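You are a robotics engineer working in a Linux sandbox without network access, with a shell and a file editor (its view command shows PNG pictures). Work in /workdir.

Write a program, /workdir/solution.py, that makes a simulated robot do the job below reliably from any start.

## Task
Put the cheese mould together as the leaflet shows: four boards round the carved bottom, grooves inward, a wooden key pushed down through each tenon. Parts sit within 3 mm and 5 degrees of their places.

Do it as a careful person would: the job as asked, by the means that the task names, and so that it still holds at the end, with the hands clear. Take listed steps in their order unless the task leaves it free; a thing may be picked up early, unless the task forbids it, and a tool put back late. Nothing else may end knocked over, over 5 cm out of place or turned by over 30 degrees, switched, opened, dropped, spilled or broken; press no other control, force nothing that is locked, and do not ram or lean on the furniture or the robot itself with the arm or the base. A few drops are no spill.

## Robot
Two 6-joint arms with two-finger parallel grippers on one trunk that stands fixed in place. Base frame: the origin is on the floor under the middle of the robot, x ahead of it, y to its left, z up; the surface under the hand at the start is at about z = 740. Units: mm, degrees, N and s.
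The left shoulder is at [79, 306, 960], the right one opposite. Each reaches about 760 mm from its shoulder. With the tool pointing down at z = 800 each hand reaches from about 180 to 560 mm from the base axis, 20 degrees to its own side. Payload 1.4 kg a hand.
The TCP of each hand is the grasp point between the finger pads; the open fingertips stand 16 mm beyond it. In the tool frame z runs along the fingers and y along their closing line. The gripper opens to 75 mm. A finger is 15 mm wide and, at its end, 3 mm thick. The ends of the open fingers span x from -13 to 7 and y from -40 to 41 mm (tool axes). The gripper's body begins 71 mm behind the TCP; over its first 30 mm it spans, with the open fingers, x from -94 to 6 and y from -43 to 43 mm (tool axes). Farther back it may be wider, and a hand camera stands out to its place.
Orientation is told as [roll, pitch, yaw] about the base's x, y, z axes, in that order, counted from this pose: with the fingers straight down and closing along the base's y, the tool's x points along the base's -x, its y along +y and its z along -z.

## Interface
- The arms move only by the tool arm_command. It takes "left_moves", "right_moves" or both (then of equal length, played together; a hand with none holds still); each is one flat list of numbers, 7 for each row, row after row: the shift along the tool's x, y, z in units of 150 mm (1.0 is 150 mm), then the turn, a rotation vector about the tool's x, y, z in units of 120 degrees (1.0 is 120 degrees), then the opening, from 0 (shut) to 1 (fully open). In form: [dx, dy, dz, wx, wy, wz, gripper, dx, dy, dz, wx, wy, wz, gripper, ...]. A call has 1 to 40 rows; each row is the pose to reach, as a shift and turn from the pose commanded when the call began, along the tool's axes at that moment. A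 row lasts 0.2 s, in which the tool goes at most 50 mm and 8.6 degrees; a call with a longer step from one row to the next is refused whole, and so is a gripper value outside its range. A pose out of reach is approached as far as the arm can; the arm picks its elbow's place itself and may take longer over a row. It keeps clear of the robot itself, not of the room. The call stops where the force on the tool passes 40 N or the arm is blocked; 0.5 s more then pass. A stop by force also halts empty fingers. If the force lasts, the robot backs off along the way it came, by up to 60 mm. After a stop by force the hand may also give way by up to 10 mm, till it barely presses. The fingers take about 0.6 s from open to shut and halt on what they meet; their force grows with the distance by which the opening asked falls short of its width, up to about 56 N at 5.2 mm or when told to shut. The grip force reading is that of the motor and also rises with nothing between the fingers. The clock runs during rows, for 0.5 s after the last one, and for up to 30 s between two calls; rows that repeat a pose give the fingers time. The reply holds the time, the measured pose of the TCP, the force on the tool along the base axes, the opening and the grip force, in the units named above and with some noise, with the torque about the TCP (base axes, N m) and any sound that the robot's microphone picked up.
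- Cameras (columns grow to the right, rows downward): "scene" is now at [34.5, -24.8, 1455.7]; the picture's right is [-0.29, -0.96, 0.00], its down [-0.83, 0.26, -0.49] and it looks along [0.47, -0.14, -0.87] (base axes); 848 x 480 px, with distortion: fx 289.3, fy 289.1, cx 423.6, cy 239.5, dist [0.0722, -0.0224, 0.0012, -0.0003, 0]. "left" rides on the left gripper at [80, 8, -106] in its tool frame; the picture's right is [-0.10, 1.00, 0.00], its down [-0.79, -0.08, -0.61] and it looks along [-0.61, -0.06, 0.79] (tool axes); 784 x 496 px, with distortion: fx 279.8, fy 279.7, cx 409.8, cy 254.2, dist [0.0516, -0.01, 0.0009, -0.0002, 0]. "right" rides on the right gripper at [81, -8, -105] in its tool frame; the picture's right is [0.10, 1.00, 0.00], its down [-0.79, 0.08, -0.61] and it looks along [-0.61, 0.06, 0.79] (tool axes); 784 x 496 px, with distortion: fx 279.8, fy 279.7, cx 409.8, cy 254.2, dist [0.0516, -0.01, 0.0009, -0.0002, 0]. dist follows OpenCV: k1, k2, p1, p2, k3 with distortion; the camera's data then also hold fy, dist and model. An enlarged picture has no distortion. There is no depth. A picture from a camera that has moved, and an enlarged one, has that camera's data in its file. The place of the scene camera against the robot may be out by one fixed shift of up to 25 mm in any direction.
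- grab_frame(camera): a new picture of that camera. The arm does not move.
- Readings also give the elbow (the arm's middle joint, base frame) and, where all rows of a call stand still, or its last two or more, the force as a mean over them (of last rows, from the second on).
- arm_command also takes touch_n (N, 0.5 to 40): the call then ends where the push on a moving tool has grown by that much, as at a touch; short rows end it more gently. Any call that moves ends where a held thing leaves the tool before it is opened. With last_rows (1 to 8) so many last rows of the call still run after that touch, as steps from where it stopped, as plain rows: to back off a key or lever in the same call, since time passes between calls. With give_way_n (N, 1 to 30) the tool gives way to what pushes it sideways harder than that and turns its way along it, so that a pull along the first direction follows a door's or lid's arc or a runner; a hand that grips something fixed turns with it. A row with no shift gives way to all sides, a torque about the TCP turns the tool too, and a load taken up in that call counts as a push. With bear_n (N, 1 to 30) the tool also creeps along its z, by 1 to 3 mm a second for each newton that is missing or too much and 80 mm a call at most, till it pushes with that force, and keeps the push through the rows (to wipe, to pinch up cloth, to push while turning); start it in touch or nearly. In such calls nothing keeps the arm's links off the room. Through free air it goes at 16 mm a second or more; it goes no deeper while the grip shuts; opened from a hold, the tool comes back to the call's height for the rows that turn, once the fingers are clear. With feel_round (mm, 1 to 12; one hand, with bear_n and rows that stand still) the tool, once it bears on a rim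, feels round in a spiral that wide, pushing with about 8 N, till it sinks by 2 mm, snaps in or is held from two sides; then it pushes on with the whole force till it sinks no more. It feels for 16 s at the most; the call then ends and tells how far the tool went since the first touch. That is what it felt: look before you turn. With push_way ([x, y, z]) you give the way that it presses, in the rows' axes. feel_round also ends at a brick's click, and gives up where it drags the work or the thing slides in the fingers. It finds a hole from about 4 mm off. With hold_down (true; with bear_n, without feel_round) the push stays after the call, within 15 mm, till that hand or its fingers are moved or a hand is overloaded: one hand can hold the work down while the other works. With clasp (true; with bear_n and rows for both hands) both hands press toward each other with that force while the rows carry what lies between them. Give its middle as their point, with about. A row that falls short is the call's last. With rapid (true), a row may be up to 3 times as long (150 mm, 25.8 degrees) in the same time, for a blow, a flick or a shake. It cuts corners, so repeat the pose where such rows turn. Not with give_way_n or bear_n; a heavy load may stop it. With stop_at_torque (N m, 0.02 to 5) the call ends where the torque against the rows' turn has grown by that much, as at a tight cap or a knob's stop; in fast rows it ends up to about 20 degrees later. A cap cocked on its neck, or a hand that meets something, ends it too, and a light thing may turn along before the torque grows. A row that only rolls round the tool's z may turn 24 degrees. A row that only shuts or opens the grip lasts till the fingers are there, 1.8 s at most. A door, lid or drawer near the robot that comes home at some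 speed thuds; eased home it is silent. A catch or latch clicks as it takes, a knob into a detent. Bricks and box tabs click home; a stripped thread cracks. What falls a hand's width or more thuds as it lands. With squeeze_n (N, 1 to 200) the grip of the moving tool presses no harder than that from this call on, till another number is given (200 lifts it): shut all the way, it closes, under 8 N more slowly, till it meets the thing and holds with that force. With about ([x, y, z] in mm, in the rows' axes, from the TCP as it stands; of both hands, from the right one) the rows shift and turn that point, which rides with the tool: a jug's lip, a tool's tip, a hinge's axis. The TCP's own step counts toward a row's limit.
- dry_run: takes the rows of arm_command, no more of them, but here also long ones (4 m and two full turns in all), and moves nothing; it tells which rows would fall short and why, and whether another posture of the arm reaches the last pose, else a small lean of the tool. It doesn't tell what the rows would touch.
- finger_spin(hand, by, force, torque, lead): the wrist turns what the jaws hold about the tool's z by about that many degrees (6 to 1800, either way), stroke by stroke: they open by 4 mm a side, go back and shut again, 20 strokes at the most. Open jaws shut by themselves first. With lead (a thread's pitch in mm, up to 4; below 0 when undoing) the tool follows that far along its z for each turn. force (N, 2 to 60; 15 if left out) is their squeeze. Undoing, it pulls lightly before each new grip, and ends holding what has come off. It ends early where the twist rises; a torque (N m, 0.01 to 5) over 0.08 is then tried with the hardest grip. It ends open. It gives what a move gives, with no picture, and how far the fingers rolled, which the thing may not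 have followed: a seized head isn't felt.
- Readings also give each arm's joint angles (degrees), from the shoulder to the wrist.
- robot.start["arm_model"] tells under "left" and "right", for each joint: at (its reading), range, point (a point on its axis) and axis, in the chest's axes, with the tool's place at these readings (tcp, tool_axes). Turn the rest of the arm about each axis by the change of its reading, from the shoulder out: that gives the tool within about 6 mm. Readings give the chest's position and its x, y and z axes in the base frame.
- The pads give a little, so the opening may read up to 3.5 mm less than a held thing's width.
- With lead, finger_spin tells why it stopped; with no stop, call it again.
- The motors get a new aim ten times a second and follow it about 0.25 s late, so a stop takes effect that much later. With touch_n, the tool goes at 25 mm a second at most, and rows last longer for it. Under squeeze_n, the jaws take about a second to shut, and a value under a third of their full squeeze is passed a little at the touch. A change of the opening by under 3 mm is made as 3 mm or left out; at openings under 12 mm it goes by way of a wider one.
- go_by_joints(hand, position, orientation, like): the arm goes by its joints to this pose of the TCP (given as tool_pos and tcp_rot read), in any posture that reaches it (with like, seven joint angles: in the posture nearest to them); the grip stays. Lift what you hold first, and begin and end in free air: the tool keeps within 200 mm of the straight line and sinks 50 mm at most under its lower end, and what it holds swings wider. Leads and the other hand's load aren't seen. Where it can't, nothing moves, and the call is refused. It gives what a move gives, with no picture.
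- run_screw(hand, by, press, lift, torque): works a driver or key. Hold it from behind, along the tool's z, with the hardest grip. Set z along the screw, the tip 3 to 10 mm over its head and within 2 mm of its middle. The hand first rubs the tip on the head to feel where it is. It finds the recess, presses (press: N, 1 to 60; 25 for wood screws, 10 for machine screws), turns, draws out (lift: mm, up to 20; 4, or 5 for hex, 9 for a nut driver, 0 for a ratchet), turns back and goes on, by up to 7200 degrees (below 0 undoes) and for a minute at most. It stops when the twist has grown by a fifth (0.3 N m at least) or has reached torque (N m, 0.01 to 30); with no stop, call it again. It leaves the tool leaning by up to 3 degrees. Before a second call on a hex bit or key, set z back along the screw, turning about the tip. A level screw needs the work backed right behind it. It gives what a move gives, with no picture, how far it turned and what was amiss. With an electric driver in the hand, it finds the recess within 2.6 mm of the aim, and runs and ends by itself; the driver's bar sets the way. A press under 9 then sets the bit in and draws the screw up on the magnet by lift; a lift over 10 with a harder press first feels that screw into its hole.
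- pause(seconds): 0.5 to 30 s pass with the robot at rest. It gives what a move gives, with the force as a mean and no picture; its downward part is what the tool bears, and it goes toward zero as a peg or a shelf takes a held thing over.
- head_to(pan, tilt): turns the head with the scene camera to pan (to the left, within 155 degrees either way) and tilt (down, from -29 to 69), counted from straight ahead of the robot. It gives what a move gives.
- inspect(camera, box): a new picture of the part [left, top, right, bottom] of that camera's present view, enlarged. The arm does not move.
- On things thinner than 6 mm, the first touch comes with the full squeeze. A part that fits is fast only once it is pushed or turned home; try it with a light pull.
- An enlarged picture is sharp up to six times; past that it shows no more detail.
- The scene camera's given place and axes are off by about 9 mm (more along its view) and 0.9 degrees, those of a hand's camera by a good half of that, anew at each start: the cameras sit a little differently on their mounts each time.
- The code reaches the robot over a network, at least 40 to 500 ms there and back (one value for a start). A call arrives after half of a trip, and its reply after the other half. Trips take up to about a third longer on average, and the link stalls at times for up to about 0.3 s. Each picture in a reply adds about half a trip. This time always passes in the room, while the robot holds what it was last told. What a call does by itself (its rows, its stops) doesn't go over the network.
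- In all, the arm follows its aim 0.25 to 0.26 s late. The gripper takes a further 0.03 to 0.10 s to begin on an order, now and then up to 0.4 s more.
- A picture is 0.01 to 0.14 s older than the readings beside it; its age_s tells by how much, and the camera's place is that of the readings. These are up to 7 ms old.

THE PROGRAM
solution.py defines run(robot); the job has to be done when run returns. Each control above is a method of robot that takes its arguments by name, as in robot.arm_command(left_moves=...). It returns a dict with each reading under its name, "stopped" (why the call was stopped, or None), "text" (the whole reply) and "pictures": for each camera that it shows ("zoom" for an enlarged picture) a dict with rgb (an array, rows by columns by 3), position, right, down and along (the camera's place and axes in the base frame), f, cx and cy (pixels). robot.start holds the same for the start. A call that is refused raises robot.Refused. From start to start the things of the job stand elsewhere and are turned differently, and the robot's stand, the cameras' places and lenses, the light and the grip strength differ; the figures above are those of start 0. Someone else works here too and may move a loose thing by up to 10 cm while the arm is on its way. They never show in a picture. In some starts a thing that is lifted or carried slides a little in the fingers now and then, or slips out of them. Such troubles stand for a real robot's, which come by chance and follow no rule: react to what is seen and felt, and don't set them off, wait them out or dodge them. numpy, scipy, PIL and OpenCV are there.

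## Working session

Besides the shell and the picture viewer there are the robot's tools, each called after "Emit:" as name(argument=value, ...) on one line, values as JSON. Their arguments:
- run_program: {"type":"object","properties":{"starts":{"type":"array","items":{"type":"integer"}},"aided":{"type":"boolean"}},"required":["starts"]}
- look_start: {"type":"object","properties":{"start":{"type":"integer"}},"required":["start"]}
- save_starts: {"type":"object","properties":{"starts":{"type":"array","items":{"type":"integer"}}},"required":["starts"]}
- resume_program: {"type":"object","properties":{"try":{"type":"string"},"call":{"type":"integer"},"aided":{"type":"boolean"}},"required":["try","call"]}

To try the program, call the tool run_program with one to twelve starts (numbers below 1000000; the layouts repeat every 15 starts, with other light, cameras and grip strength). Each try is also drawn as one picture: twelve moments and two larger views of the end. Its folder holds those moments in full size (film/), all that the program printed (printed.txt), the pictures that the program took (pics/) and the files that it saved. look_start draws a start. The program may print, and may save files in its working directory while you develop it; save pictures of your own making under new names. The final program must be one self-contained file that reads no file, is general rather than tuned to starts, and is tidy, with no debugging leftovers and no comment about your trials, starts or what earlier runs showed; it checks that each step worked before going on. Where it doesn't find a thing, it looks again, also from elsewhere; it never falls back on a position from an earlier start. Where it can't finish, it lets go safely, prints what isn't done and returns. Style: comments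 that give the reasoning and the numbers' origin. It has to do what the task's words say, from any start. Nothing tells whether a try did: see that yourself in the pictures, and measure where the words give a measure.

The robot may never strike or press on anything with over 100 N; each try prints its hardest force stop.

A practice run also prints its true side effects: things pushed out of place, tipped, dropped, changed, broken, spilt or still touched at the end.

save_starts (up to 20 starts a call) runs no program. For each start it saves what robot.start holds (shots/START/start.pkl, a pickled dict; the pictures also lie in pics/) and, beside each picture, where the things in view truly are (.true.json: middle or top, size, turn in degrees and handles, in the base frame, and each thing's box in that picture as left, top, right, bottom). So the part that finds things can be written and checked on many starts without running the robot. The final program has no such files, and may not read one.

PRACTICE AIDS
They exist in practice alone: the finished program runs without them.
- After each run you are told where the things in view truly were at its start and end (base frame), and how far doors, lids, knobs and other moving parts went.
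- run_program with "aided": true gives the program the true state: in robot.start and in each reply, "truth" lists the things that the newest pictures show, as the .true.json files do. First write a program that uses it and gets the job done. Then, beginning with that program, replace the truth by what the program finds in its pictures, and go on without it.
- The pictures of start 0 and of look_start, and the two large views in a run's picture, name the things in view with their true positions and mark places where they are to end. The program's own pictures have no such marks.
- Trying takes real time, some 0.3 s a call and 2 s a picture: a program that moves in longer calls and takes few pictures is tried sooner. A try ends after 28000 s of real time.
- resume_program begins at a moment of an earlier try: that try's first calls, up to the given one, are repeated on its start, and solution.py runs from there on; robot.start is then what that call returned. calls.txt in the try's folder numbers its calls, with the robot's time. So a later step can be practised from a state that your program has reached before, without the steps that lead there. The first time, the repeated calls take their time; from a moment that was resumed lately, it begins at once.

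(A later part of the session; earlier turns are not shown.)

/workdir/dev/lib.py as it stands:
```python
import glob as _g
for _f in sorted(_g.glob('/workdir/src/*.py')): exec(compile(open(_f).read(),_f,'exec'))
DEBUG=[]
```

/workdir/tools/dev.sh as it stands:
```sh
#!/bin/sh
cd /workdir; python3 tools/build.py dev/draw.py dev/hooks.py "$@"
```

```bash
cd /workdir; cat src/90_run.py; cat dev/hooks.py; cat dev/exp_drop.py; cat dev/ck.py; cat dev/t_sim.py
```

```text
# ---------------------------------------------------------------- the job

def secure(rig):
    """After trouble: forgets what has left the fingers, lets go of what stands, and lifts the hands."""
    world = rig.world
    for hand in HANDS:
        if part := world.held(hand):
            rig.grip(hand, 0)
            holes = seats(world, "key") + holder_seats(world) if part.kind == "key" else []
            if not is_gripped(world, part):
                part.anchor = part.hand = None
            elif ((world.pose(part) @ inv(rest_of(part)))[2, 3] < TABLE + 4
                  or any(hole.has(part) and hole.offset(part)[2] < KEY_NECK - 6 for hole in holes)):
                release(rig, part)
        rise(rig, hand)


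def find_tumbled(rig, part, picture):
    """A part that has slipped may also lean on another, or stand on it. If the picture shows its
    colour somewhere, that place is looked at from two more sides."""
    world, shape = rig.world, part.shape
    middles = Sight(world, picture, shape.colour).blot(world, shape.radius)
    if middles is None:
        return

    def sight(camera):
        return Sight(world, rig.take_picture(camera, middles, 1.6 * shape.radius), shape.colour)

    sights, camera = [sight(picture.camera)], picture.camera
    x, y = middles.mean(0)[:2]
    bearing = np.degrees(np.arctan2(*(middles[0] - middles[-1])[1::-1]))
    for camera, view in itertools.islice(side_views(world, on_table(x, y, bearing)), 2):
        rest(rig, OTHER[camera])
        go_to(rig, camera, view, FULL_OPENING)
        world_from(world, rig.take_picture(camera, middles, 200))
        sights.append(sight(camera))
    if try_poses(rig, part, [(tumbled_poses(shape, sights, middles), spread(4, 6), unrelated(world))], camera, FITS):
        part.misses = 0


def survey(rig):
    """With the arms out of the way, checks what is believed and finds what is missing. What the
    scene camera cannot see, the hands look for from other sides."""
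    world = rig.world
    free = [hand for hand in HANDS if not world.held(hand)]
    for hand in free:
        rest(rig, hand)
    for part in world.known():
        if not part.hand and (is_elusive(part) or rig.look("scene", [part], margin=25)):
            part.anchor = None
    views = [(hand, tool(x, y * SIDE[hand], 945, heading * SIDE[hand]))
             for x, y, heading in ((400, 130, -50), (430, 400, 0), (480, 220, -100), (330, 50, -30)) for hand in free]
    for camera, view in [("scene", None)] + views:
        if len(world.known()) == len(world.parts):
            return
        if camera in HANDS:
            rest(rig, OTHER[camera])
            go_to(rig, camera, view, FULL_OPENING)
        picture = rig.take_picture(camera, box((230, BACK), both(650), (TABLE, TABLE + BOARD_TOP)), 0)
        if camera in HANDS and world.known():
            world_from(world, picture)
        find_missing(rig, picture)
        lost = [part for part in world.parts if part.anchor is None and part.kind in SEATING]
        if lost and rig.calibrated == set(HANDS):
            find_tumbled(rig, lost[0], picture)
    if lost := [part for part in world.parts if part.anchor is None]:
        for part in lost:
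            part.misses = 0
        raise Trouble("not found: " + ", ".join(part.kind for part in lost))


def calibrate(rig, hand):
    """Two wide views of the parts tell the arm's errors; the fingers' outline, its camera's place."""
    world = rig.world
    for pose, opening in ((tool(380, 200 * SIDE[hand], 960), FULL_OPENING), (tool(380, 60 * SIDE[hand], 930, -60 * SIDE[hand]), 30)):
        rest(rig, OTHER[hand])
        go_to(rig, hand, pose, opening)
        world_from(world, rig.take_picture(hand, carry(pose, box(both(300), both(300), (100,)))))
        absorb(world, rig.take_picture(hand, carry(world.pose(hand), box((-30, 8), both(opening / 2 + 18), (-40, 15)))), [], fingers=True)
    world_from(world, rig.take_picture(hand, carry(pose, box(both(300), both(300), (100,)))))
    rig.calibrated.add(hand)


def find_groove(rig, board):
    """The scene camera sees neither face of a board that points at it; a hand looks from the side."""
    for hand, view in side_views(rig.world, rig.world.pose(board)):
        if board.star < 1:
            go_over(rig, hand, view, FULL_OPENING)
            rig.see(hand, [board])
    if board.star < 1:
        raise Trouble("a board's groove could not be made out")


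def clear(rig, ground, site, but=None):
    """Moves the loose boards off this ground; tells whether there were any."""
    world = rig.world
    for moves in range(8):
        boards = [board for board in world.known("tenon", "mortise") if board not in [but, *in_mould(world, board.kind)]
                  and gap(carry(world.pose(board), PART_DOTS[board.kind]), ground) < 12]
        if not boards:
            return moves > 0
        board = max(boards, key=lambda board: len(workable(world, board, world.pose(board), moving_grasps(board))))
        park(rig, board, [keep_clear(site), *ground], wanted_at(world, board.kind, site))
    raise Trouble("a board stays in the way")


def place_bottom(rig):
    """Step 1: clears the site and the way to it of boards, and slides the bottom there."""
    world = rig.world
    site, way = choose_site(world)
    clear(rig, [keep_clear(site)] + [(SHAPES["bottom"], pose) for pose in way[::2]], site)
    for _ in range(9):
        here = mould_frame(world)
        distance, angle = apart(here, site)
        if distance > (40 if angle > 4 else 15):
            ahead = np.argmin([apart(here, pose)[0] for pose in way])
            drag(rig, world.known("bottom")[0], drag_way(here, way[min(ahead + 2, len(way) - 1)][:2, 3]) + way[ahead + 3:])
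        elif angle > 4:
            spin(rig, site)
        else:
            return
    raise Trouble("the bottom would not slide to its place")


def place_all(rig, kind):
    """Steps 2 to 4. A board that no seating grasp reaches, or whose groove would face the wrong
    way, is first stood somewhere else."""
    world = rig.world
    for _ in range(10):
        if not (errand := next_errand(world, kind)):
            return
        part, seat, grasp = errand
        way_in = [(part.shape, pose) for pose in line(*seating_poses(kind, seat.pose()), 15)]
        if kind != "key" and clear(rig, way_in, mould_frame(world), but=part):
            continue
        if grasp:
            take(rig, part, grasp)
            if not seat.has(part):
                lift(rig, part)
            if kind != "key" and carry(inv(part.anchor), [FINGERTIP])[0, 2] < PLATE_Z[1] + 3:
                raise Trouble("the fingertips would meet the bottom")
            SEATING[kind](rig, part, seat)
        elif not any(hole.has(part) for hole in [seat, *holder_seats(world)]):
            # It is taken again at once, so it may stand close by the mould, where both hands reach.
            park(rig, part, [], [seating_grasps(world, kind, seat.pose())])
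        else:
            raise Trouble(f"no hand can take a {kind} to its seat")
    raise Trouble(f"a {kind} would not stay in its seat")


def unload(rig, part):
    """Finds a place for what a hand holds: for a key, a hole in the mould if that is ready, or in a holder."""
    world = rig.world
    if part.kind == "key" and not is_flat(part):
        ready = all(seat.is_done() for seat in seats(world, "mortise"))
        for seat in seats(world, "key") * ready + holder_seats(world):
            tools = seat.pose() @ turn("z", np.array([0, 180])) @ inv(part.anchor)
            if not seat.sitter() and reaches(world, part.hand, tools).any():
                return seat_key(rig, part, seat)
    site = mould_frame(world) if in_mould(world, "tenon") else on_table(SITE_X, 0, 0)
    wanted = [] if part.kind == "key" or is_flat(part) else wanted_at(world, part.kind, site)
    park(rig, part, [keep_clear(mould_frame(world))], wanted)


def stand_up(rig, part):
    """No one hand can set a fallen part upright without its body meeting the table, so the part is
    passed from hand to hand. If it lies the wrong way for that, it is first laid or slid elsewhere."""
    world = rig.world
    grasps = [grasp for grasp in flat_grasps(part.kind) if meeting(world, part.kind, grasp)]
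    for _ in range(5):
        for grasp in workable(world, part, world.pose(part), grasps):
            take(rig, part, grasp)
            lift(rig, part)
            hand_over(rig, part, *meeting(world, part.kind, grasp))
            return unload(rig, part)
        park(rig, part, [], [grasps])
    raise Trouble(f"a fallen {part.kind} could not be stood up")


def work(rig):
    """The leaflet's steps, from wherever things stand."""
    world = rig.world
    for part in filter(None, map(world.held, HANDS)):
        unload(rig, part)
    for hand in HANDS:
        if hand not in rig.calibrated:
            calibrate(rig, hand)
    for part in filter(is_flat, world.known("tenon", "mortise", "key")):
        stand_up(rig, part)
    for board in world.known("tenon", "mortise"):
        if board not in in_mould(world, board.kind):
            find_groove(rig, board)
    if not in_mould(world, "tenon"):
        place_bottom(rig)
    if not in_mould(world, "mortise"):  # these lock the tenon boards
        place_all(rig, "tenon")
    place_all(rig, "mortise")
    place_all(rig, "key")


def give_up(rig):
    """Puts down what is still in a hand, on a free spot or else straight below, and clears the hands."""
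    world = rig.world
    for hand in HANDS:
        with contextlib.suppress(Trouble):
            secure(rig)
            if world.held(hand):
                park(rig, world.held(hand), [], [])
        if part := world.held(hand):
            with contextlib.suppress(Trouble):
                rig.push(hand, (0, 0, TABLE - carry(world.pose(part), part.shape.corners)[:, 2].min()), 6)
            withdraw(rig, hand, wide_open(part))
            part.anchor = part.hand = None
        with contextlib.suppress(Trouble):
            rest(rig, hand)


def run(robot):
    rig = Rig(robot)
    rig.note(robot.head_to(pan=0, tilt=60))
    rig.world.head = camera_pose(robot.grab_frame(camera="scene")["pictures"]["scene"])
    for rounds_left in range(14, -1, -1):
        try:
            secure(rig)
            survey(rig)
            if not undone(rig.world):
                print("The mould is together.")
                return
            if rounds_left:
                work(rig)
        except Trouble as trouble:
            print(f"Looking again: {trouble}.")
    give_up(rig)
    print("Not in place:", ", ".join(undone(rig.world)))
# ---- development hooks (never in the final program)
import time as _time, os as _os, traceback as _tb
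_S={'n':0,'rig':None}; _log=open('log.txt','w',buffering=1)
def L(*a): print(*a,file=_log)
def f1(v): return '['+' '.join('%.1f'%x for x in np.ravel(v))+']'
def tw(T): t=to_twist(T); return f1(t[:3])+f1(np.degrees(t[3:]))
def trace_step(name,s,T,*more): L('  >>',name,s,tw(T),*more)
_absorb=absorb
def absorb(world,picture,*a,**k):
    o=_absorb(world,picture,*a,**k); _S['last']=(picture,o)
    _os.makedirs('ov',exist_ok=True); cv2.imwrite('ov/%03d.jpg'%_S['n'],overlay(world,picture,o),[1,92])
    sh=[(p,agreement(world,o,p)) for p in world.known()] if len(o.rows) else []
    L('  pic',_S['n'],picture.camera,' '.join('%s%d:%.2f'%(p.kind[0],world.parts.index(p),s) for p,s in sh if s is not None))
    return o
_tp=Rig.take_picture
def _take(self,*a,**k): _S['n']+=1; _S['rig']=self; return _tp(self,*a,**k)
Rig.take_picture=_take
_play=Rig.play
def _p(self,hand,poses,**k):
    try: _play(self,hand,poses,**k)
    finally: L('  mv',hand,len(poses),'t%.0f'%self.reply['t'],f1(self.world.pose(hand)[:3,3]),'lag',f1(self.world.read[hand][:3,3]-self.aim[hand][:3,3]),'F',f1(self.reply[hand+'_force']),'w',self.reply[hand+'_width'],self.reply.get('sound','') or '',self.reply['stopped'] or '')
Rig.play=_p
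def _wrap(name):
    f=globals()[name]
    def g(rig,*a,**k):
        L(name.upper(),*[('%s%d@%s'%(x.kind,rig.world.parts.index(x),f1(rig.world.pose(x)[:3,3])) if isinstance(x,Part) else '%s c%.1f o%.0f'%(x.hand,x.cost,x.opening) if isinstance(x,Grasp) else f1(x.pose()[:3,3]) if isinstance(x,Seat) else x) for x in a if not isinstance(x,(list,np.ndarray))])
        try: return f(rig,*a,**k)
        except Trouble as t:
            if not hasattr(t,'seen'): t.seen=1; L('TROUBLE',t,'in',name); print('in',name,'pic',_S['n'],end=': ')
            raise
    globals()[name]=g
for _n in 'secure survey unload calibrate find_groove take lift set_down release park drag spin seat_tenon_board seat_mortise_board seat_key give_up stand_up hand_over'.split():
    if _n in globals(): _wrap(_n)
SEATING={k:globals()[v.__name__] for k,v in SEATING.items()}
_co=close_on
def close_on(rig,part,grasp): _co(rig,part,grasp); L('  >> held off',tw(part.anchor@grasp.hold))
_run=run
def run(robot):
    t=_time.time()
    try: _run(robot)
    except Trouble: pass
    print('real %.0f s, %d pictures'%(_time.time()-t,_S['n']))
import pickle as _pk
_look=Rig.look
def _lk(self,camera,parts,*a,**k):
    w=self.world; tp=self.take_picture; keep={}
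    def grab(*a,**k):
        p=tp(*a,**k)
        keep['d']=dict(saved=[w.state.copy(),w.cov.copy(),[(q.anchor,q.hand,q.star) for q in w.parts]],read=dict(w.read),width=dict(w.width),mount=w.mount,head=w.head,tt=dict(w.table_tint),
                       pic=dict(camera=p.camera,given=p.given,rgb=p.rgb.astype(np.uint8),size=p.size,focal=p.focal,centre=p.centre))
        return p
    self.take_picture=grab
    try: r=_look(self,camera,parts,*a,**k)
    finally: del self.take_picture
    if r or _S.get('keep'):
        _os.makedirs('dump',exist_ok=True); _pk.dump(keep['d'],open('dump/%03d.pkl'%_S['n'],'wb'))
    return r
Rig.look=_lk
_S['keep']=True
# checkpoints: ck/CALL.pkl at every pick; dev/resume.txt (run call) loads one
class _Count:
    def __init__(s,r): s.__dict__['r']=r
    def __getattr__(s,k):
        v=getattr(s.r,k)
        if k in('start','Refused'): return v
        def g(**kw):
            _S['calls']=_S.get('calls',0)+1
            return v(**kw)
        return g
def _ck(rig):
    w=rig.world; _os.makedirs('ck',exist_ok=True)
    d=dict(saved=w.save(),w={k:getattr(w,k) for k in('read','width','mount','head','table_tint')},r={k:v for k,v in rig.__dict__.items() if k not in('world','robot','reply')})
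    _pk.dump(d,open('ck/%d.pkl'%_S['calls'],'wb')); L('CHECKPOINT',_S['calls'])
_pick=take
def take(rig,*a,**k): _ck(rig); return _pick(rig,*a,**k)
_sec=secure
def secure(rig): _ck(rig); return _sec(rig)
_init=Rig.__init__
def _ri(self,robot):
    if robot.start['t']>0:
        run,call=[l.split() for l in open('/workdir/dev/resume.txt') if l.split()[0].split('_')[1]==_os.getcwd().split('_')[-1]][-1]
        d=_pk.load(open(f'/workdir/runs/{run}/ck/{call}.pkl','rb')); _S['calls']=int(call)
        self.world=World(_pk.load(open('/workdir/shots/0/start.pkl','rb'))); self.world.restore(d['saved']); self.world.__dict__.update(d['w']); self.__dict__.update(d['r'])
        self.robot=robot; self.reply=robot.start
        for b in (in_mould(self.world,'mortise') if self.world.known('bottom') else []): b.snug=True
    else: _init(self,robot)
Rig.__init__=_ri
_run2=run
def run(robot): _run2(_Count(robot))
# dev only: lets parts fall at the moments where real slips came, to test the recovery
_rng=np.random.default_rng(int(_os.getcwd().split('start')[-1])); _S['drops']={'key':0,'board':0}
def _drop(rig,part,where):
    k='key' if part.kind=='key' else 'board'; _S['drops'][k]+=1; h=part.hand
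    L('DROP',part.kind,where,f1(rig.world.pose(part)[:3,3])); print('DROP',part.kind,where,f1(rig.world.pose(part)[:3,3]))
    rig.grip(h,width_held(part)+6); rig.play(h,[rig.aim[h]]*3); rig.grip(h,0); raise Trouble('dropped')
_lift=lift
def lift(rig,part):
    _lift(rig,part)
    if is_flat(part): return
    if part.kind=='key' and _S['drops']['key']<3 and _rng.random()<0.6:
        if _rng.random()<0.5: rig.push(part.hand,(*_rng.normal(0,3,2),_rng.uniform(0,10))); _drop(rig,part,'lift')
        rise(rig,part.hand); _drop(rig,part,'rise')
    if part.kind!='key' and _S['drops']['board']<1 and _rng.random()<0.2:
        rise(rig,part.hand); _drop(rig,part,'rise')
exec(open('/workdir/dev/replay.py').read().split("if __name__")[0])
def ck(run,n=None):
    fs=sorted(glob.glob(f'/workdir/runs/{run}/ck/*.pkl'),key=lambda f:int(f.split('/')[-1][:-4]))
    d=pickle.load(open(fs[-1] if n is None else f'/workdir/runs/{run}/ck/{n}.pkl','rb'))
    w=World(_st); w.restore(d['saved']); w.__dict__.update(d['w']); return w
"""planning-only simulation: handling is replaced by teleporting; random slips and moves"""
import sys; __name__='x'
exec(open('/workdir/dev/t_plan.py').read().split("for s in map")[0])
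class R: pass
def free(w,part,pose):
    pts=carry(pose,PART_DOTS[part.kind]); return gap(pts,obstacles(w,[part]))>4 and pts[:,0].min()>200 and pts[:,0].max()<690
def take(rig,part,grasp):
    w=rig.world; rig.out.append('take %s%s'%(part.kind[0],desc(grasp))); rig.n+=1
    if rig.n>40: raise RuntimeError('loop')
    rig.last=w.pose(part)
    w.read[grasp.hand]=w.to_reading(grasp.hand,w.pose(part)@grasp.hold); w.put(part,inv(grasp.hold),spread(.1,.1),grasp.hand)
def lift(rig,part): pass
def slip(rig,part,goal):
    w=rig.world
    if part.kind=='key' or rig.rng.random()>PSLIP: return
    for _ in range(30):
        s=rig.rng.random(); xy=rig.last[:2,3]*(1-s)+goal[:2,3]*s+rig.rng.normal(0,30,2)
        flat=rig.rng.random()<.35
        pose=on_table(*xy,rig.rng.uniform(0,360))@(lying(part.kind)[rig.rng.integers(2)] if flat else np.eye(4))
        if free(w,part,pose):
            w.put(part,pose,spread(.1,.1)); rig.out.append('SLIP%s %.0f,%.0f'%('flat'*flat,*xy)); raise Trouble('slip')
def set_down(rig,part,place):
    slip(rig,part,place)
    rig.world.put(part,shift(*rig.rng.normal(0,1.2,2))@place,spread(.1,.1)); rig.out.append('>%.0f,%.0f,%.0f'%(*place[:2,3],yaw_of(place)))
def _seat(rig,part,seat):
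    slip(rig,part,seat.pose())
    rig.world.put(part,seat.pose(),spread(.1,.1)); part.snug=True; rig.out.append('SEATED')
SEATING=dict.fromkeys(SEATING,_seat)
def drag(rig,part,way):
    h,poses=drag_hold(rig.world,part,[rig.world.pose(part),*way]); rig.out.append('drag %s'%part.kind[0]); rig.n+=1
    part.anchor=way[len(poses)-2]
    if part.kind=='bottom': part.anchor=shift(*rig.rng.normal(0,4,2))@part.anchor
def spin(rig,site):
    b=rig.world.known('bottom')[0]; spin_hold(rig.world,site); b.anchor=on_table(*(site[:2,3]+rig.rng.normal(0,6,2)),rig.rng.normal(0,1.5))
def hand_over(rig,part,pose,grasp):
    w=rig.world; rig.out.append('over'); rig.last=pose
    w.read[grasp.hand]=w.to_reading(grasp.hand,pose@grasp.hold); w.put(part,inv(grasp.hold),spread(.1,.1),grasp.hand)
def find_groove(rig,b): pass
PSLIP=0.22
for seed in range(int(sys.argv[1]),int(sys.argv[2])):
    rig=R(); w=rig.world=layout(seed%15); rig.rng=rng=np.random.default_rng(seed); rig.out=[]; rig.n=0; rig.calibrated=set(HANDS); t=time.time()
    for h in HANDS: w.state[w.slots[h,'zeros']]=np.radians(rng.normal(0,1.1,6))
    b=w.known('bottom','tenon','mortise')[rng.integers(5)]
    for _ in range(30):
        pose=shift(*rng.uniform(-70,70,2))@w.pose(b)@turn('z',rng.normal(0,15))
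        if free(w,b,pose): b.anchor=pose; break
    res='FAIL'; tr=0
    for _ in range(14):
        try:
            work(rig); res='ok'; break
        except Trouble as e:
            if str(e)!='slip': rig.out.append('TROUBLE '+str(e)); tr+=1
            if tr>1: break
        except RuntimeError: res='LOOP'; break
    print(seed,res,'takes',rig.n,'troubles',tr,'t%.0f'%(time.time()-t),'y%.0f'%mould_frame(w)[1,3],'; '.join(rig.out) if res!='ok' or tr or rig.n>21 or len(sys.argv)>3 else '',flush=True)
```

```bash
cd /workdir; sh tools/dev.sh; cat dev/replay.py; cat dev/t_plan.py; ls runs | tail -20; ls runs/032_start114 runs/032_start114/ck; cat dev/resume.txt; (timeout 500 python3 dev/t_sim.py 0 60 > /tmp/sim_a.txt 2>&1 &) ; timeout 500 python3 dev/t_sim.py 60 120 > /tmp/sim_b.txt 2>&1; sleep 10; cat /tmp/sim_a.txt /tmp/sim_b.txt | awk '$2!="ok" || $6>0' | cut -c1-600; wc -l /tmp/sim_?.txt
```

```text
2342 lines
exec(open('/workdir/dev/lib.py').read()); exec(open('/workdir/dev/draw.py').read())
import pickle,sys,glob
np.set_printoptions(precision=2,suppress=True,linewidth=200)
_st=pickle.load(open(sorted(glob.glob('/workdir/shots/*/start.pkl'))[0],'rb'))
def load(run,n):
    d=pickle.load(open(f'/workdir/runs/{run}/dump/{int(n):03d}.pkl','rb'))
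    w=World(_st); w.restore(d['saved']); w.read,w.width,w.mount,w.head,w.table_tint=d['read'],d['width'],d['mount'],d['head'],d['tt']
    p=Picture.__new__(Picture); p.__dict__.update(d['pic']); p.rgb=p.rgb.astype(np.float32)
    return w,p
if __name__=='__main__':
    ims=[]
    for n in sys.argv[2:]:
        w,p=load(sys.argv[1],n); before={q:w.pose(q) for q in w.known()}
        o=Outline(w,p,w.known(),False); o.found[:]=True; ims.append(overlay(w,p,o))
        o=absorb(w,p); ims.append(overlay(w,p,o))
        print(n,[(q.kind[0]+str(w.parts.index(q)),round(agreement(w,o,q),2),np.round(apart(before[q],w.pose(q)),1).tolist()) for q in w.known() if agreement(w,o,q) is not None])
    cv2.imwrite('/workdir/pics/s.png',np.vstack([np.hstack([cv2.resize(i,(784,496)) for i in ims[k:k+2]]) for k in range(0,len(ims),2)]))
import sys; __name__='x'
exec(open('/workdir/dev/t_fit.py').read())
def layout(s):
    import json
    st=pickle.load(open(f'/workdir/shots/{s}/start.pkl','rb')); T={}
    for f in glob.glob(f'/workdir/shots/{s}/pics/*.true.json'):
        d=json.load(open(f))
        for e in (d if isinstance(d,list) else d.get('things',d)): T[(e['name'],tuple(e['centre']))]=e
    w=World(st)
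    for k,pose in true_parts(list(T.values())):
        part=next(p for p in w.parts if p.kind==k and p.anchor is None); w.put(part,pose,spread(.1,.1))
    return w
def desc(g):
    z=g.take[:3,2]; return '%s(c%.1f p%.0f l%.0f o%.0f)'%(g.hand[0],g.cost,np.degrees(np.arcsin(abs(z[0]))),np.degrees(np.arcsin(abs(z[1]))),g.opening)
for s in map(int,sys.argv[1:]):
    w=layout(s); t=time.time(); site,way=choose_site(w); out=['y%.0f n%d'%(site[1,3],len(way))]
    taken=[keep_clear(site)]+[(SHAPES['bottom'],p) for p in way[::2]]
    bottom=w.known('bottom')[0]
    try:
        for b in w.known('tenon','mortise'):
            if gap(carry(w.pose(b),PART_DOTS[b.kind]),taken)<12:
                g,pl=parking(w,b,taken,[seating_grasps(w,b.kind,x) for x in seats(site,b.kind)]); b.anchor=pl; out.append('clear %s %s>%.0f,%.0f'%(b.kind[0],desc(g),*pl[:2,3]))
        bottom.anchor=site
        for kind in('tenon','mortise'):
            B=w.known(kind); S=seats(site,kind); G=[seating_grasps(w,kind,x) for x in S]
            C={(i,j):workable(w,B[i],w.pose(B[i]),G[j]) for i in(0,1) for j in(0,1)}
            perm=min([((0,0),(1,1)),((0,1),(1,0))],key=lambda p:sum(C[k][0].cost if C[k] else 15 for k in p))
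            for i,j in sorted(perm,key=lambda k:not C[k]):
                for hop in range(3):
                    g=workable(w,B[i],w.pose(B[i]),G[j])
                    if g: break
                    g,pl=parking(w,B[i],taken[:1],[G[j]]); B[i].anchor=pl; out.append('PARK%d[%d] %s>%.0f,%.0f,%.0f'%(j,len(G[j]),desc(g),*pl[:2,3],yaw_of(pl)))
                out.append('%s%d %s'%(kind[0].upper(),j,desc(g[0]))); B[i].anchor=S[j]
        for k in w.known('key'):
            side=np.sign(k.anchor[1,3]-np.mean([h.anchor[1,3] for h in w.known('holder')]))
            seat=site@shift(67,81*side,23); g=workable(w,k,w.pose(k),seating_grasps(w,'key',seat),obstacles(w,[k])); out.append('K%.1f'%g[0].cost if g else 'K NONE')
    except (Trouble,TypeError) as e: out.append(str(e))
    print(s,'t%.0f'%(time.time()-t),'; '.join(out),flush=True)
029_start100
029_start102
029_start103
029_start104
029_start105
029_start106
029_start107
029_start108
029_start109
029_start110
029_start111
029_start99
030_start100
031_start105
032_start112
032_start113
032_start114
032_start115
032_start116
032_start117
runs/032_start114:
calls.txt
ck
dump
film
film.png
log.txt
ov
pics
printed.txt
solution.py

runs/032_start114/ck:
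126.pkl
147.pkl
161.pkl
187.pkl
2.pkl
234.pkl
269.pkl
302.pkl
365.pkl
39.pkl
398.pkl
473.pkl
494.pkl
523.pkl
534.pkl
547.pkl
550.pkl
563.pkl
567.pkl
580.pkl
584.pkl
597.pkl
601.pkl
614.pkl
618.pkl
631.pkl
635.pkl
648.pkl
652.pkl
665.pkl
669.pkl
682.pkl
686.pkl
699.pkl
703.pkl
716.pkl
720.pkl
733.pkl
029_start100 136
029_start105 187
  60 /tmp/sim_a.txt
  60 /tmp/sim_b.txt
 120 total
```

```bash
cd /workdir; printf '032_start114 494\n032_start117 490\n' >> dev/resume.txt; cat dev/resume.txt; grep -n "CHECKPOINT 494" -B6 -A3 runs/032_start114/log.txt | cut -c1-200; grep -n "CHECKPOINT 490" -B6 -A3 runs/032_start117/log.txt | cut -c1-200
```

```text
029_start100 136
029_start105 187
032_start114 494
032_start117 490
589-  pic 217 left h5:0.94 k7:0.90 k8:0.94
590-  mv left 3 t677 [538.3 332.4 905.5] lag [0.7 -0.8 -3.3] F [10.1 1.3 1.8] w 6.1  
591-DROP key rise [537.3 332.7 845.1]
592-  mv left 2 t678 [538.1 332.5 906.5] lag [0.5 -0.7 -2.3] F [3.0 1.0 1.2] w 13.3  
593-  mv left 3 t679 [538.1 332.5 906.5] lag [0.5 -0.7 -2.3] F [4.7 1.0 -0.3] w 13.3  
594-  mv left 2 t681 [539.7 332.8 911.4] lag [2.0 -0.3 2.7] F [-0.1 -0.1 0.2] w 0.0  
595:CHECKPOINT 494
596-SECURE
597-  mv left 2 t682 [539.7 332.8 911.4] lag [2.0 -0.3 2.7] F [0.8 -0.5 -0.6] w 0.0  
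598-SURVEY
584-  pic 220 left h5:0.96 k8:0.73
585-  mv left 3 t643 [545.1 404.7 901.6] lag [-0.5 0.4 -4.2] F [-11.8 -1.1 -2.9] w 6.2  
586-DROP key rise [544.9 402.9 840.7]
587-  mv left 2 t644 [544.9 404.8 902.5] lag [-0.7 0.5 -3.3] F [3.5 0.3 0.4] w 13.2  
588-  mv left 3 t645 [544.8 404.7 902.5] lag [-0.8 0.4 -3.3] F [3.9 -0.5 0.6] w 13.2  
589-  mv left 2 t646 [544.8 405.1 902.7] lag [-0.8 0.8 -3.1] F [2.4 0.0 1.2] w 0.0  
590:CHECKPOINT 490
591-SECURE
592-  mv left 2 t647 [544.8 405.0 902.7] lag [-0.8 0.7 -3.1] F [2.5 0.8 0.2] w 0.0  
593-SURVEY
```

Emit:
resume_program(try="032_start114", call=494)

```text
start 114: the program ran to its end; ended at 1307 s after 461 calls; force stops 0; side effects: none; picture: runs/033_start114/film.png
truly, at the start (base frame, mm): carved mould bottom middle [482.0, -24.0, 751.0], turned -68.0 degrees; tenon board middle [343.0, 264.0, 772.0], turned 73.0 degrees; mortise board middle [507.0, 148.0, 772.0], turned -8.0 degrees; tenon board middle [501.0, -315.0, 772.0], turned 162.0 degrees; mortise board middle [651.0, -72.0, 772.0], turned 90.0 degrees; wooden key middle [502.0, 345.0, 773.0], turned -90.0 degrees; wooden key middle [562.0, 345.0, 773.0], turned -90.0 degrees; wooden key middle [502.0, -245.0, 773.0], turned -90.0 degrees; wooden key middle [562.0, -245.0, 773.0], turned -90.0 degrees
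truly, at the end (base frame, mm): carved mould bottom middle [368.0, -9.0, 751.0], turned -88.0 degrees; tenon board middle [435.0, -5.0, 772.0], turned 92.0 degrees; mortise board middle [366.0, 59.0, 772.0], turned -178.0 degrees; tenon board middle [301.0, -11.0, 772.0], turned -88.0 degrees; mortise board middle [370.0, -76.0, 772.0], turned 2.0 degrees; wooden key middle [297.0, 70.0, 794.0], turned -178.0 degrees; wooden key middle [432.0, 76.0, 794.0], turned -178.0 degrees; wooden key middle [438.0, -87.0, 794.0], turned -178.0 degrees; wooden key middle [304.0, -92.0, 794.0], turned -178.0 degrees
in take pic 157: Looking again: a key is not where it was.
in take pic 170: Looking again: a key is not where it was.
in survey pic 211: Looking again: not found: key.
in take pic 229: Looking again: a key is not where it was.
in take pic 242: Looking again: a key is not where it was.
The mould is together.
real 806 s, 286 pictures
```

```bash
cd /workdir; cp runs/033_start114/log.txt logs/033_start114.txt; grep -v "^  mv" runs/033_start114/log.txt | cut -c1-160 | awk 'BEGIN{p=""} {k=$1 $3; if($1=="pic" && k==p){c++} else {if(c>0)print "   (+" c ")"; c=0; print}; p=k}' | head -150
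```

```text
CHECKPOINT 496
SECURE
SURVEY
  pic 1 scene b0:0.98 t1:0.94 t2:0.95 m3:0.91 m4:0.88
   (+16)
  pic 20 left t2:0.79 m3:0.78 m4:0.87 h5:0.85 k8:0.81
   (+21)
  pic 41 right b0:0.96 t1:0.90 t2:0.92 m3:0.91 m4:0.86 h6:0.91 k9:0.91 k10:0.90
   (+9)
  pic 49 left t1:0.86 m4:0.96 h5:0.85
   (+13)
  pic 61 right t1:0.85 m3:0.94 h6:0.91 k9:0.81
   (+9)
  pic 69 left b0:0.89 t1:0.76 m3:0.56 m4:0.89
   (+9)
  pic 77 right b0:0.91 t1:0.62 m3:0.88 m4:0.63 h6:0.92 k10:0.87
   (+5)
  pic 83 left b0:0.96 t1:0.90 t2:0.91 m3:0.78 m4:0.78 h5:0.93
   (+5)
CHECKPOINT 611
TAKE key8@[495.3 335.9 741.7] left c0.0 o30
  pic 89 scene b0:0.98 t1:0.96 t2:0.93 m3:0.92 m4:0.93 h6:0.81 k7:0.26
  pic 90 left h5:0.95 k8:0.91
   (+2)
  >> held off [0.8 0.0 -2.0][0.0 0.1 0.0]
LIFT key8@[494.9 336.1 741.6]
  pic 93 left h5:0.89 k8:0.94
SEAT_KEY key8@[493.9 336.4 780.5] [284.8 64.9 762.9]
  pic 94 scene b0:0.98 t1:0.92 t2:0.94 m3:0.87 m4:0.88 h6:0.84
  pic 95 left b0:0.98 t1:0.85 t2:0.95 m3:0.70 m4:0.90 k8:0.77
   (+3)
  >> key 0 [2.0 0.9 44.0][0.2 0.0 0.1] out 0.9
  pic 99 left b0:0.98 t2:0.96 m4:0.92 k8:0.75
  >> key 1 [-0.4 2.3 32.4][0.1 0.3 -0.1] out 2.3
  pic 100 left b0:0.98 t2:0.96 m4:0.92 k8:0.75
  >> key 2 [-0.7 1.9 30.3][0.1 0.3 0.3] out 1.9
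  pic 101 left b0:0.98 t2:0.96 m4:0.92 k8:0.90
  >> key 3 [-0.2 0.2 23.7][-0.1 0.1 0.2] out 0.2
  pic 102 left b0:0.98 t2:0.96 m4:0.93 k8:0.90
  >> key 4 [0.0 0.3 16.0][-0.2 0.1 -0.0] out 0.3
  pic 103 left b0:0.98 t2:0.95 m4:0.95 k8:0.87
  >> key 5 [0.2 -0.3 -1.3][-0.2 0.2 -0.2] out -0.3
RELEASE key8@[284.4 64.6 761.6]
  pic 104 left b0:0.98 t2:0.96 m4:0.93 k8:0.89
CHECKPOINT 649
TAKE key9@[482.3 -255.4 741.9] right c0.0 o30
  pic 105 scene b0:0.98 t1:0.94 t2:0.92 m3:0.92 m4:0.93 h6:0.84 k7:0.28 k8:0.84
  pic 106 right h6:0.97 k9:0.91 k10:0.91
   (+2)
  >> held off [0.1 0.0 1.6][0.0 0.0 0.0]
LIFT key9@[481.2 -255.4 741.8]
  pic 109 right h6:0.94 k9:0.90 k10:0.92
SEAT_KEY key9@[477.1 -256.1 778.3] [421.3 -95.2 762.9]
  pic 110 scene b0:0.98 t1:0.94 t2:0.94 m3:0.93 m4:0.93 h6:0.84 k7:0.30 k8:0.84
  pic 111 right t1:0.92 m3:0.85 h6:0.75 k9:0.83
   (+3)
  >> key 0 [-0.7 -0.6 42.7][0.0 0.3 0.0] out 0.6
  pic 115 right t1:0.94 m3:0.80 k9:0.83
  >> key 1 [0.3 -0.1 34.9][0.1 -0.1 0.3] out 0.1
  pic 116 right t1:0.93 m3:0.78 k9:0.66
  >> key 2 [-1.1 -0.6 30.3][0.1 0.1 0.3] out 0.6
  pic 117 right t1:0.91 m3:0.78 k9:0.90
  >> key 3 [-1.2 -0.5 23.4][0.2 0.2 0.0] out 0.5
  pic 118 right t1:0.95 m3:0.77 k9:0.90
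  >> key 4 [0.3 0.3 17.2][0.4 -0.1 0.0] out -0.3
  pic 119 right t1:0.96 m3:0.70 k9:0.87
  >> key 5 [0.1 0.1 -1.0][0.3 0.0 0.3] out -0.1
RELEASE key9@[420.6 -95.6 761.9]
  pic 120 right b0:0.81 t1:0.95 m3:0.80 k9:0.89
CHECKPOINT 689
TAKE key10@[542.3 -257.0 741.8] right c0.0 o30
  pic 121 scene b0:0.98 t1:0.90 t2:0.94 m3:0.90 m4:0.93 h6:0.84 k7:0.30 k8:0.85 k9:0.79
  pic 122 right h6:0.97 k10:0.91
   (+2)
  >> held off [0.3 0.0 -1.2][0.0 0.1 0.0]
LIFT key10@[542.2 -256.8 741.7]
  pic 125 right h6:0.96 k10:0.90
SEAT_KEY key10@[538.6 -257.1 776.1] [287.3 -97.8 762.9]
  pic 126 scene b0:0.98 t1:0.89 t2:0.96 m3:0.92 m4:0.93 k7:0.28 k8:0.85
  pic 127 right b0:0.98 t1:0.83 t2:0.95 m3:0.90 m4:0.70 h6:0.84 k10:0.83
   (+3)
  >> key 0 [-1.7 -2.7 42.7][-0.3 0.5 0.1] out 2.7
  pic 131 right b0:0.98 t2:0.96 m3:0.93 k10:0.83
  >> key 1 [0.9 -0.8 34.1][0.1 -0.1 0.0] out 0.8
  pic 132 right b0:0.98 t2:0.96 m3:0.93 k10:0.80
  >> key 2 [0.0 -0.6 31.2][0.0 0.2 -0.1] out 0.6
  pic 133 right b0:0.98 t2:0.96 m3:0.93 k10:0.90
  >> key 3 [-0.1 -0.2 23.7][0.1 0.3 -0.3] out 0.2
  pic 134 right b0:0.98 t2:0.95 m3:0.93 k10:0.90
  >> key 4 [0.2 -0.2 14.1][0.1 0.5 -0.2] out 0.2
  pic 135 right b0:0.98 t2:0.94 m3:0.94 k10:0.87
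  >> key 5 [0.9 -0.5 -1.3][0.1 0.2 -0.2] out 0.5
RELEASE key10@[287.8 -98.3 761.6]
  pic 136 right b0:0.98 t2:0.96 m3:0.93 k10:0.89
CHECKPOINT 729
SECURE
SURVEY
  pic 137 scene b0:0.98 t1:0.92 t2:0.97 m3:0.88 m4:0.89 k7:0.25 k8:0.88 k9:0.80 k10:0.87
   (+20)
STAND_UP key7@[605.1 385.7 748.7]
PARK key7@[605.1 385.7 748.7]
CHECKPOINT 751
TAKE key7@[605.1 385.7 748.7] left c4.9 o24
  pic 156 scene b0:0.98 t1:0.92 t2:0.96 m3:0.91 m4:0.93 h6:0.83 k8:0.88 k9:0.80 k10:0.86
  pic 157 left h5:0.85 k7:0.23
   (+3)
TROUBLE a key is not where it was in take
CHECKPOINT 755
SECURE
SURVEY
  pic 158 scene b0:0.98 t1:0.94 t2:0.97 m3:0.90 m4:0.88 k8:0.88 k9:0.80 k10:0.87
   (+12)
STAND_UP key7@[605.1 385.5 748.7]
PARK key7@[605.1 385.5 748.7]
CHECKPOINT 768
TAKE key7@[605.1 385.5 748.7] left c5.0 o24
  pic 169 scene b0:0.98 t1:0.92 t2:0.94 m3:0.91 m4:0.93 h6:0.83 k8:0.88 k9:0.80 k10:0.86
  pic 170 left h5:0.86 k7:0.15
   (+3)
TROUBLE a key is not where it was in take
CHECKPOINT 772
SECURE
SURVEY
  pic 171 scene b0:0.98 t1:0.94 t2:0.97 m3:0.85 m4:0.88 k8:0.86 k9:0.79 k10:0.87
   (+9)
  pic 183 left t2:0.75 m3:0.71 m4:0.89 h5:0.84 k8:0.77
   (+12)
  pic 195 right b0:0.96 t1:0.86 t2:0.89 m3:0.91 m4:0.89 h6:0.93 k8:0.83 k10:0.78
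   (+4)
  pic 198 left t1:0.72 m4:0.96 h5:0.85
   (+4)
  pic 201 right m3:0.94 h6:0.91 k9:0.86
   (+4)
  pic 204 left b0:0.90 t1:0.74 m3:0.56 m4:0.86
   (+4)
  pic 207 right b0:0.91 t1:0.58 m3:0.82 m4:0.68 h6:0.92
  pic 208 left b0:0.96 t1:0.91 t2:0.89 m3:0.77 m4:0.83 h5:0.93 k8:0.84
  pic 209 right b0:0.97 t1:0.90 t2:0.87 m3:0.86 m4:0.88 h6:0.92 k9:0.80
   (+4)
TROUBLE not found: key in survey
CHECKPOINT 843
SECURE
SURVEY
  pic 212 scene b0:0.98 t1:0.94 t2:0.97 m3:0.88 m4:0.88 k8:0.87 k9:0.84 k10:0.89
   (+14)
CHECKPOINT 861
TAKE key7@[554.6 335.4 742.4] left c0.0 o30
  pic 228 scene b0:0.98 t1:0.92 t2:0.96 m3:0.91 m4:0.93 h6:0.83 k8:0.88 k9:0.82 k10:0.89
  pic 229 left h5:0.96 k7:0.22
   (+3)
```

View /workdir/runs/033_start114/film.png

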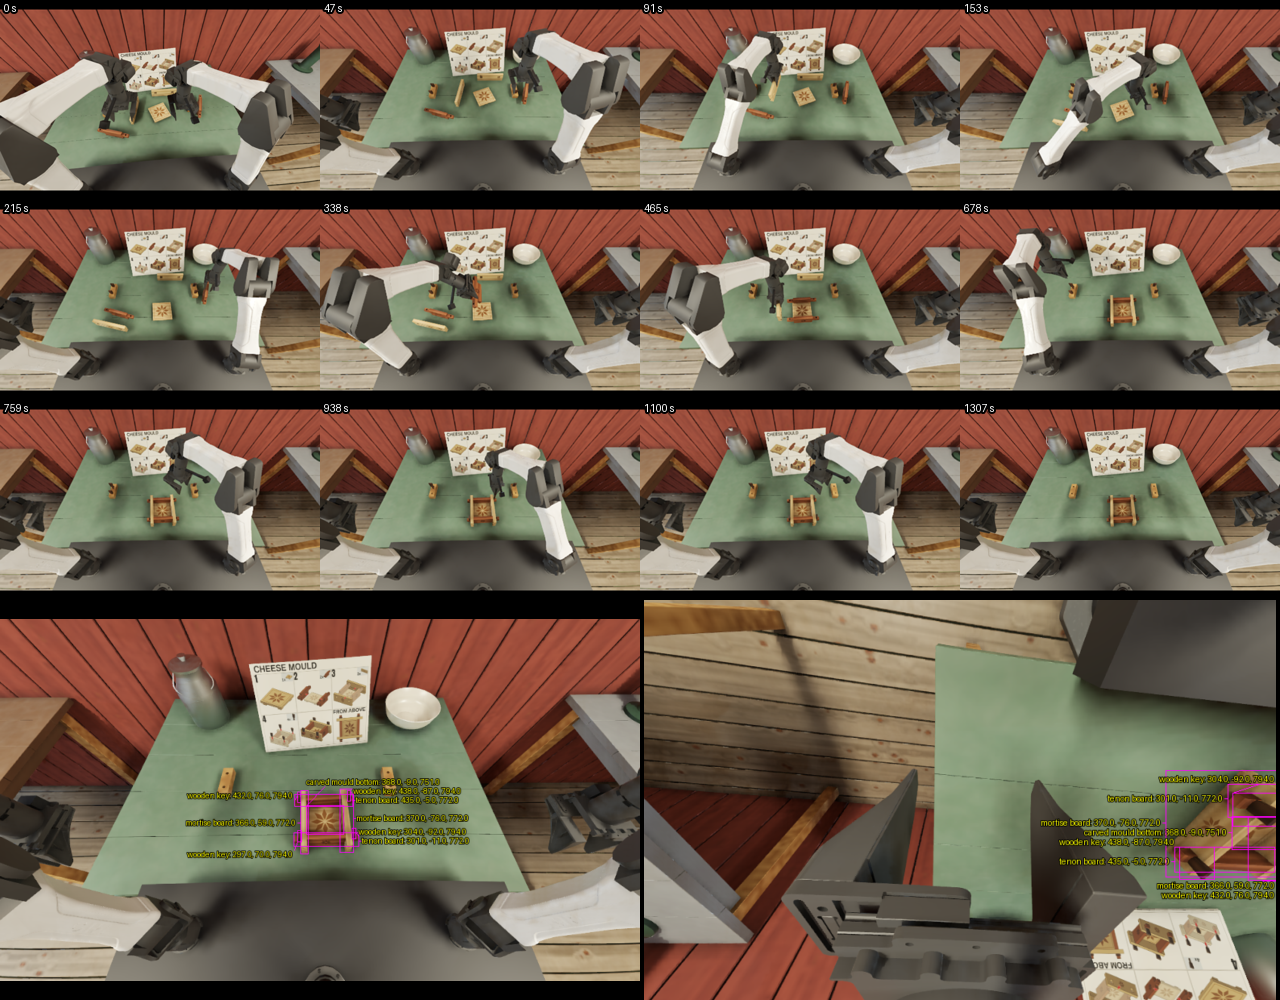

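```bash
cd /workdir; grep -v "^  mv" runs/033_start114/log.txt | cut -c1-160 | awk '/CHECKPOINT 861/{f=1} f' | head -90; echo; grep -v "^  mv" runs/033_start114/log.txt | cut -c1-140 | sed -n 1,110p | grep -n "k7"
```

```text
CHECKPOINT 861
TAKE key7@[554.6 335.4 742.4] left c0.0 o30
  pic 228 scene b0:0.98 t1:0.92 t2:0.96 m3:0.91 m4:0.93 h6:0.83 k8:0.88 k9:0.82 k10:0.89
  pic 229 left h5:0.96 k7:0.22
  pic 229 left h5:0.96 k7:0.33
  pic 229 left h5:0.96 k7:0.38
  pic 229 left h5:0.96
TROUBLE a key is not where it was in take
CHECKPOINT 865
SECURE
SURVEY
  pic 230 scene b0:0.98 t1:0.94 t2:0.97 m3:0.89 m4:0.88 k8:0.88 k9:0.84 k10:0.87
  pic 231 scene b0:0.98 t1:0.96 m3:0.83 m4:0.82 k9:0.87
  pic 232 scene b0:0.98 t2:0.97 m3:0.91 m4:0.92 k8:0.87 k10:0.89
  pic 233 scene b0:0.98 t1:0.92 t2:0.96 m3:0.92 m4:0.92 h6:0.92 k8:0.82 k9:0.82 k10:0.85
  pic 234 scene b0:0.98 t1:0.92 t2:0.96 m3:0.92 m4:0.92 k8:0.83 k9:0.82 k10:0.85
  pic 235 scene h5:0.95 k7:0.54
  pic 236 scene t1:0.93 m3:0.83 h6:0.94 k9:0.87
  pic 237 scene h5:0.95 k7:0.47
  pic 237 scene h5:0.95 k7:0.53
  pic 237 scene h5:0.95 k7:0.93
  pic 238 scene b0:0.98 t2:0.96 m3:0.92 m4:0.92 k8:0.87
  pic 239 scene b0:0.98 t1:0.92 m3:0.83 m4:0.82 h6:0.94 k9:0.87
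  pic 240 scene b0:0.98 t1:0.83 t2:0.96 m3:0.90 m4:0.92 k10:0.87
CHECKPOINT 878
TAKE key7@[556.6 344.2 742.2] left c0.0 o30
  pic 241 scene b0:0.98 t1:0.92 t2:0.96 m3:0.92 m4:0.93 h6:0.83 k8:0.88 k9:0.82 k10:0.89
  pic 242 left h5:0.97 k7:0.21
  pic 242 left h5:0.97 k7:0.32
  pic 242 left h5:0.97 k7:0.19
  pic 242 left h5:0.97
TROUBLE a key is not where it was in take
CHECKPOINT 882
SECURE
SURVEY
  pic 243 scene b0:0.98 t1:0.94 t2:0.97 m3:0.90 m4:0.88 k8:0.87 k9:0.84 k10:0.89
  pic 244 scene b0:0.98 t1:0.96 m3:0.83 m4:0.82 k9:0.87
  pic 245 scene b0:0.98 t2:0.97 m3:0.90 m4:0.92 k8:0.87 k10:0.89
  pic 246 scene b0:0.98 t1:0.92 t2:0.96 m3:0.92 m4:0.92 h6:0.92 k8:0.82 k9:0.82 k10:0.85
  pic 247 scene b0:0.98 t1:0.92 t2:0.95 m3:0.86 m4:0.92 k8:0.83 k9:0.82 k10:0.85
  pic 248 scene h5:0.95 k7:0.93
  pic 249 scene t1:0.93 m3:0.83 h6:0.93 k9:0.87
  pic 250 scene b0:0.98 t2:0.96 m3:0.91 m4:0.92 k8:0.87
  pic 251 scene b0:0.98 t1:0.92 m3:0.83 m4:0.82 h6:0.94 k9:0.87
  pic 252 scene b0:0.98 t1:0.83 t2:0.96 m3:0.89 m4:0.92 k10:0.87
  pic 255 left t2:0.74 m3:0.74 m4:0.86 h5:0.85 k8:0.78
  pic 257 left t1:0.76 m3:0.76 m4:0.95 h5:0.90 h6:0.86
  pic 259 left h5:0.92 k7:0.96
  pic 259 left h5:0.92 k7:0.36
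  pic 259 left h5:0.92 k7:0.36
  pic 259 left h5:0.92 k7:0.96
CHECKPOINT 903
TAKE key7@[538.0 330.9 768.4] left c0.0 o30
  pic 260 scene b0:0.98 t1:0.91 t2:0.95 m3:0.91 m4:0.93 h6:0.86 k8:0.88 k9:0.82 k10:0.88
  pic 261 left h5:0.97 k7:0.83
  pic 262 left h5:0.97 k7:0.89
  pic 263 left h5:0.97 k7:0.86
  >> held off [-0.4 0.0 -1.3][0.0 -0.0 0.0]
LIFT key7@[536.4 331.7 769.4]
  pic 264 left h5:0.96 k7:0.73
SEAT_KEY key7@[531.3 331.3 803.5] [419.0 67.6 762.9]
  pic 265 scene b0:0.98 t1:0.92 t2:0.96 m3:0.91 m4:0.92 h6:0.83 k8:0.88 k9:0.82 k10:0.89
  pic 266 left t1:0.94 m4:0.85 k7:0.77
  pic 267 left t1:0.94 m4:0.85 k7:0.73
  pic 268 left t1:0.95 m4:0.83 k7:0.83
  pic 269 left t1:0.95 m4:0.80 k7:0.79
  >> key 0 [1.0 -0.5 45.2][-0.2 -0.4 -0.2] out -0.5
  pic 270 left t1:0.92 m4:0.78 k7:0.84
  >> key 1 [0.0 -0.1 33.1][-0.1 0.0 -0.1] out -0.1
  pic 271 left t1:0.92 m4:0.77 k7:0.79
  >> key 2 [-0.2 0.2 29.9][-0.1 0.1 -0.1] out 0.2
  pic 272 left t1:0.94 m4:0.77 k7:0.90
  >> key 3 [-0.3 0.2 24.7][-0.1 0.0 -0.0] out 0.2
  pic 273 left t1:0.91 m4:0.74 k7:0.90
  >> key 4 [-0.3 0.3 16.8][-0.2 -0.0 -0.1] out 0.3
  pic 274 left t1:0.96 m4:0.70 k7:0.87
  >> key 5 [0.1 -0.1 -0.7][-0.2 -0.0 -0.2] out -0.1
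RELEASE key7@[418.8 67.6 762.2]
  pic 275 left t1:0.96 m4:0.82 k7:0.88
CHECKPOINT 941
SECURE
SURVEY
  pic 276 scene b0:0.98 t1:0.87 t2:0.97 m3:0.89 m4:0.89 k7:0.79 k8:0.88 k9:0.84 k10:0.89
  pic 277 scene b0:0.98 t1:0.96 m3:0.83 m4:0.82 k7:0.83 k9:0.87
  pic 278 scene b0:0.98 t2:0.97 m3:0.90 m4:0.92 k8:0.87 k10:0.89
  pic 279 scene b0:0.98 t1:0.91 t2:0.95 m3:0.92 m4:0.92 h6:0.92 k7:0.78 k8:0.83 k9:0.82 k10:0.85
  pic 280 scene b0:0.98 t1:0.91 t2:0.95 m3:0.86 m4:0.92 k7:0.79 k8:0.83 k9:0.82 k10:0.85
  pic 281 scene h5:0.95
  pic 282 scene t1:0.93 m3:0.83 h6:0.94 k9:0.87
  pic 283 scene b0:0.98 t1:0.91 m3:0.83 m4:0.82 k7:0.83 k9:0.87

14:  pic 12 scene h5:0.95 k7:0.47 k8:0.89
15:  pic 13 scene b0:0.98 t1:0.92 m3:0.83 m4:0.82 h6:0.92 k7:0.26 k9:0.93 k10:0.89
16:  pic 14 scene b0:0.98 t1:0.92 m3:0.83 m4:0.82 k7:0.38
17:  pic 15 scene b0:0.98 t2:0.94 m3:0.88 m4:0.92 k7:0.31
18:  pic 16 scene b0:0.98 t1:0.83 t2:0.96 m3:0.86 m4:0.92 k7:0.37
19:  pic 17 scene h5:0.87 k7:0.45 k8:0.89
23:  pic 24 left h5:0.92 k7:0.50 k8:0.81
24:  pic 24 left h5:0.91 k7:0.35 k8:0.81
25:  pic 24 left h5:0.91 k7:0.35 k8:0.81
26:  pic 24 left h5:0.92 k7:0.50 k8:0.81
28:  pic 26 left h5:0.95 k7:0.23
30:  pic 28 left b0:0.93 t1:0.90 m4:0.97 k7:0.29
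31:  pic 29 left t2:0.96 m4:0.97 k7:0.16
32:  pic 30 left t2:0.88 m3:0.96 k7:0.09
33:  pic 31 left h5:0.87 k7:0.18
34:  pic 32 left h5:0.84 k7:0.38
35:  pic 33 left h5:0.87 k7:0.33
36:  pic 34 left h5:0.84 k7:0.35
39:  pic 40 left h5:0.82 k7:0.25 k8:0.85
40:  pic 40 left h5:0.90 k7:0.42 k8:0.85
41:  pic 40 left h5:0.90 k7:0.42 k8:0.85
42:  pic 40 left h5:0.82 k7:0.25 k8:0.85
45:  pic 43 right b0:0.93 t1:0.96 m3:0.96 k7:0.35
47:  pic 45 right t2:0.89 m4:0.94 k7:0.13
48:  pic 46 right t2:0.98 m3:0.97 k7:0.14
54:  pic 50 left h5:0.88 k7:0.18 k8:0.92
56:  pic 52 left t1:0.87 m4:0.94 k7:0.24
59:  pic 55 left h5:0.70 k7:0.37 k8:0.92
60:  pic 56 left h5:0.70 k7:0.42
61:  pic 57 left h5:0.70 k7:0.38 k8:0.93
62:  pic 58 left h5:0.70 k7:0.35 k8:0.80
69:  pic 63 right t1:0.92 m3:0.96 k7:0.38
80:  pic 72 left b0:0.97 t1:0.92 m3:0.85 m4:0.98 k7:0.17
83:  pic 76 left k7:0.07
84:  pic 76 left k7:0.14
85:  pic 76 left k7:0.14
86:  pic 76 left k7:0.07
89:  pic 79 right b0:0.97 t1:0.89 m3:0.98 m4:0.84 k7:0.21
94:  pic 84 left h5:0.95 k7:0.33
95:  pic 85 left t1:0.92 m3:0.93 k7:0.15
96:  pic 86 left t1:0.93 m4:0.86 k7:0.57
97:  pic 87 left t2:0.88 m4:0.96 k7:0.49
98:  pic 88 left t2:0.90 m3:0.96 k7:0.12
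101:  pic 89 scene b0:0.98 t1:0.96 t2:0.93 m3:0.92 m4:0.93 h6:0.81 k7:0.26
```

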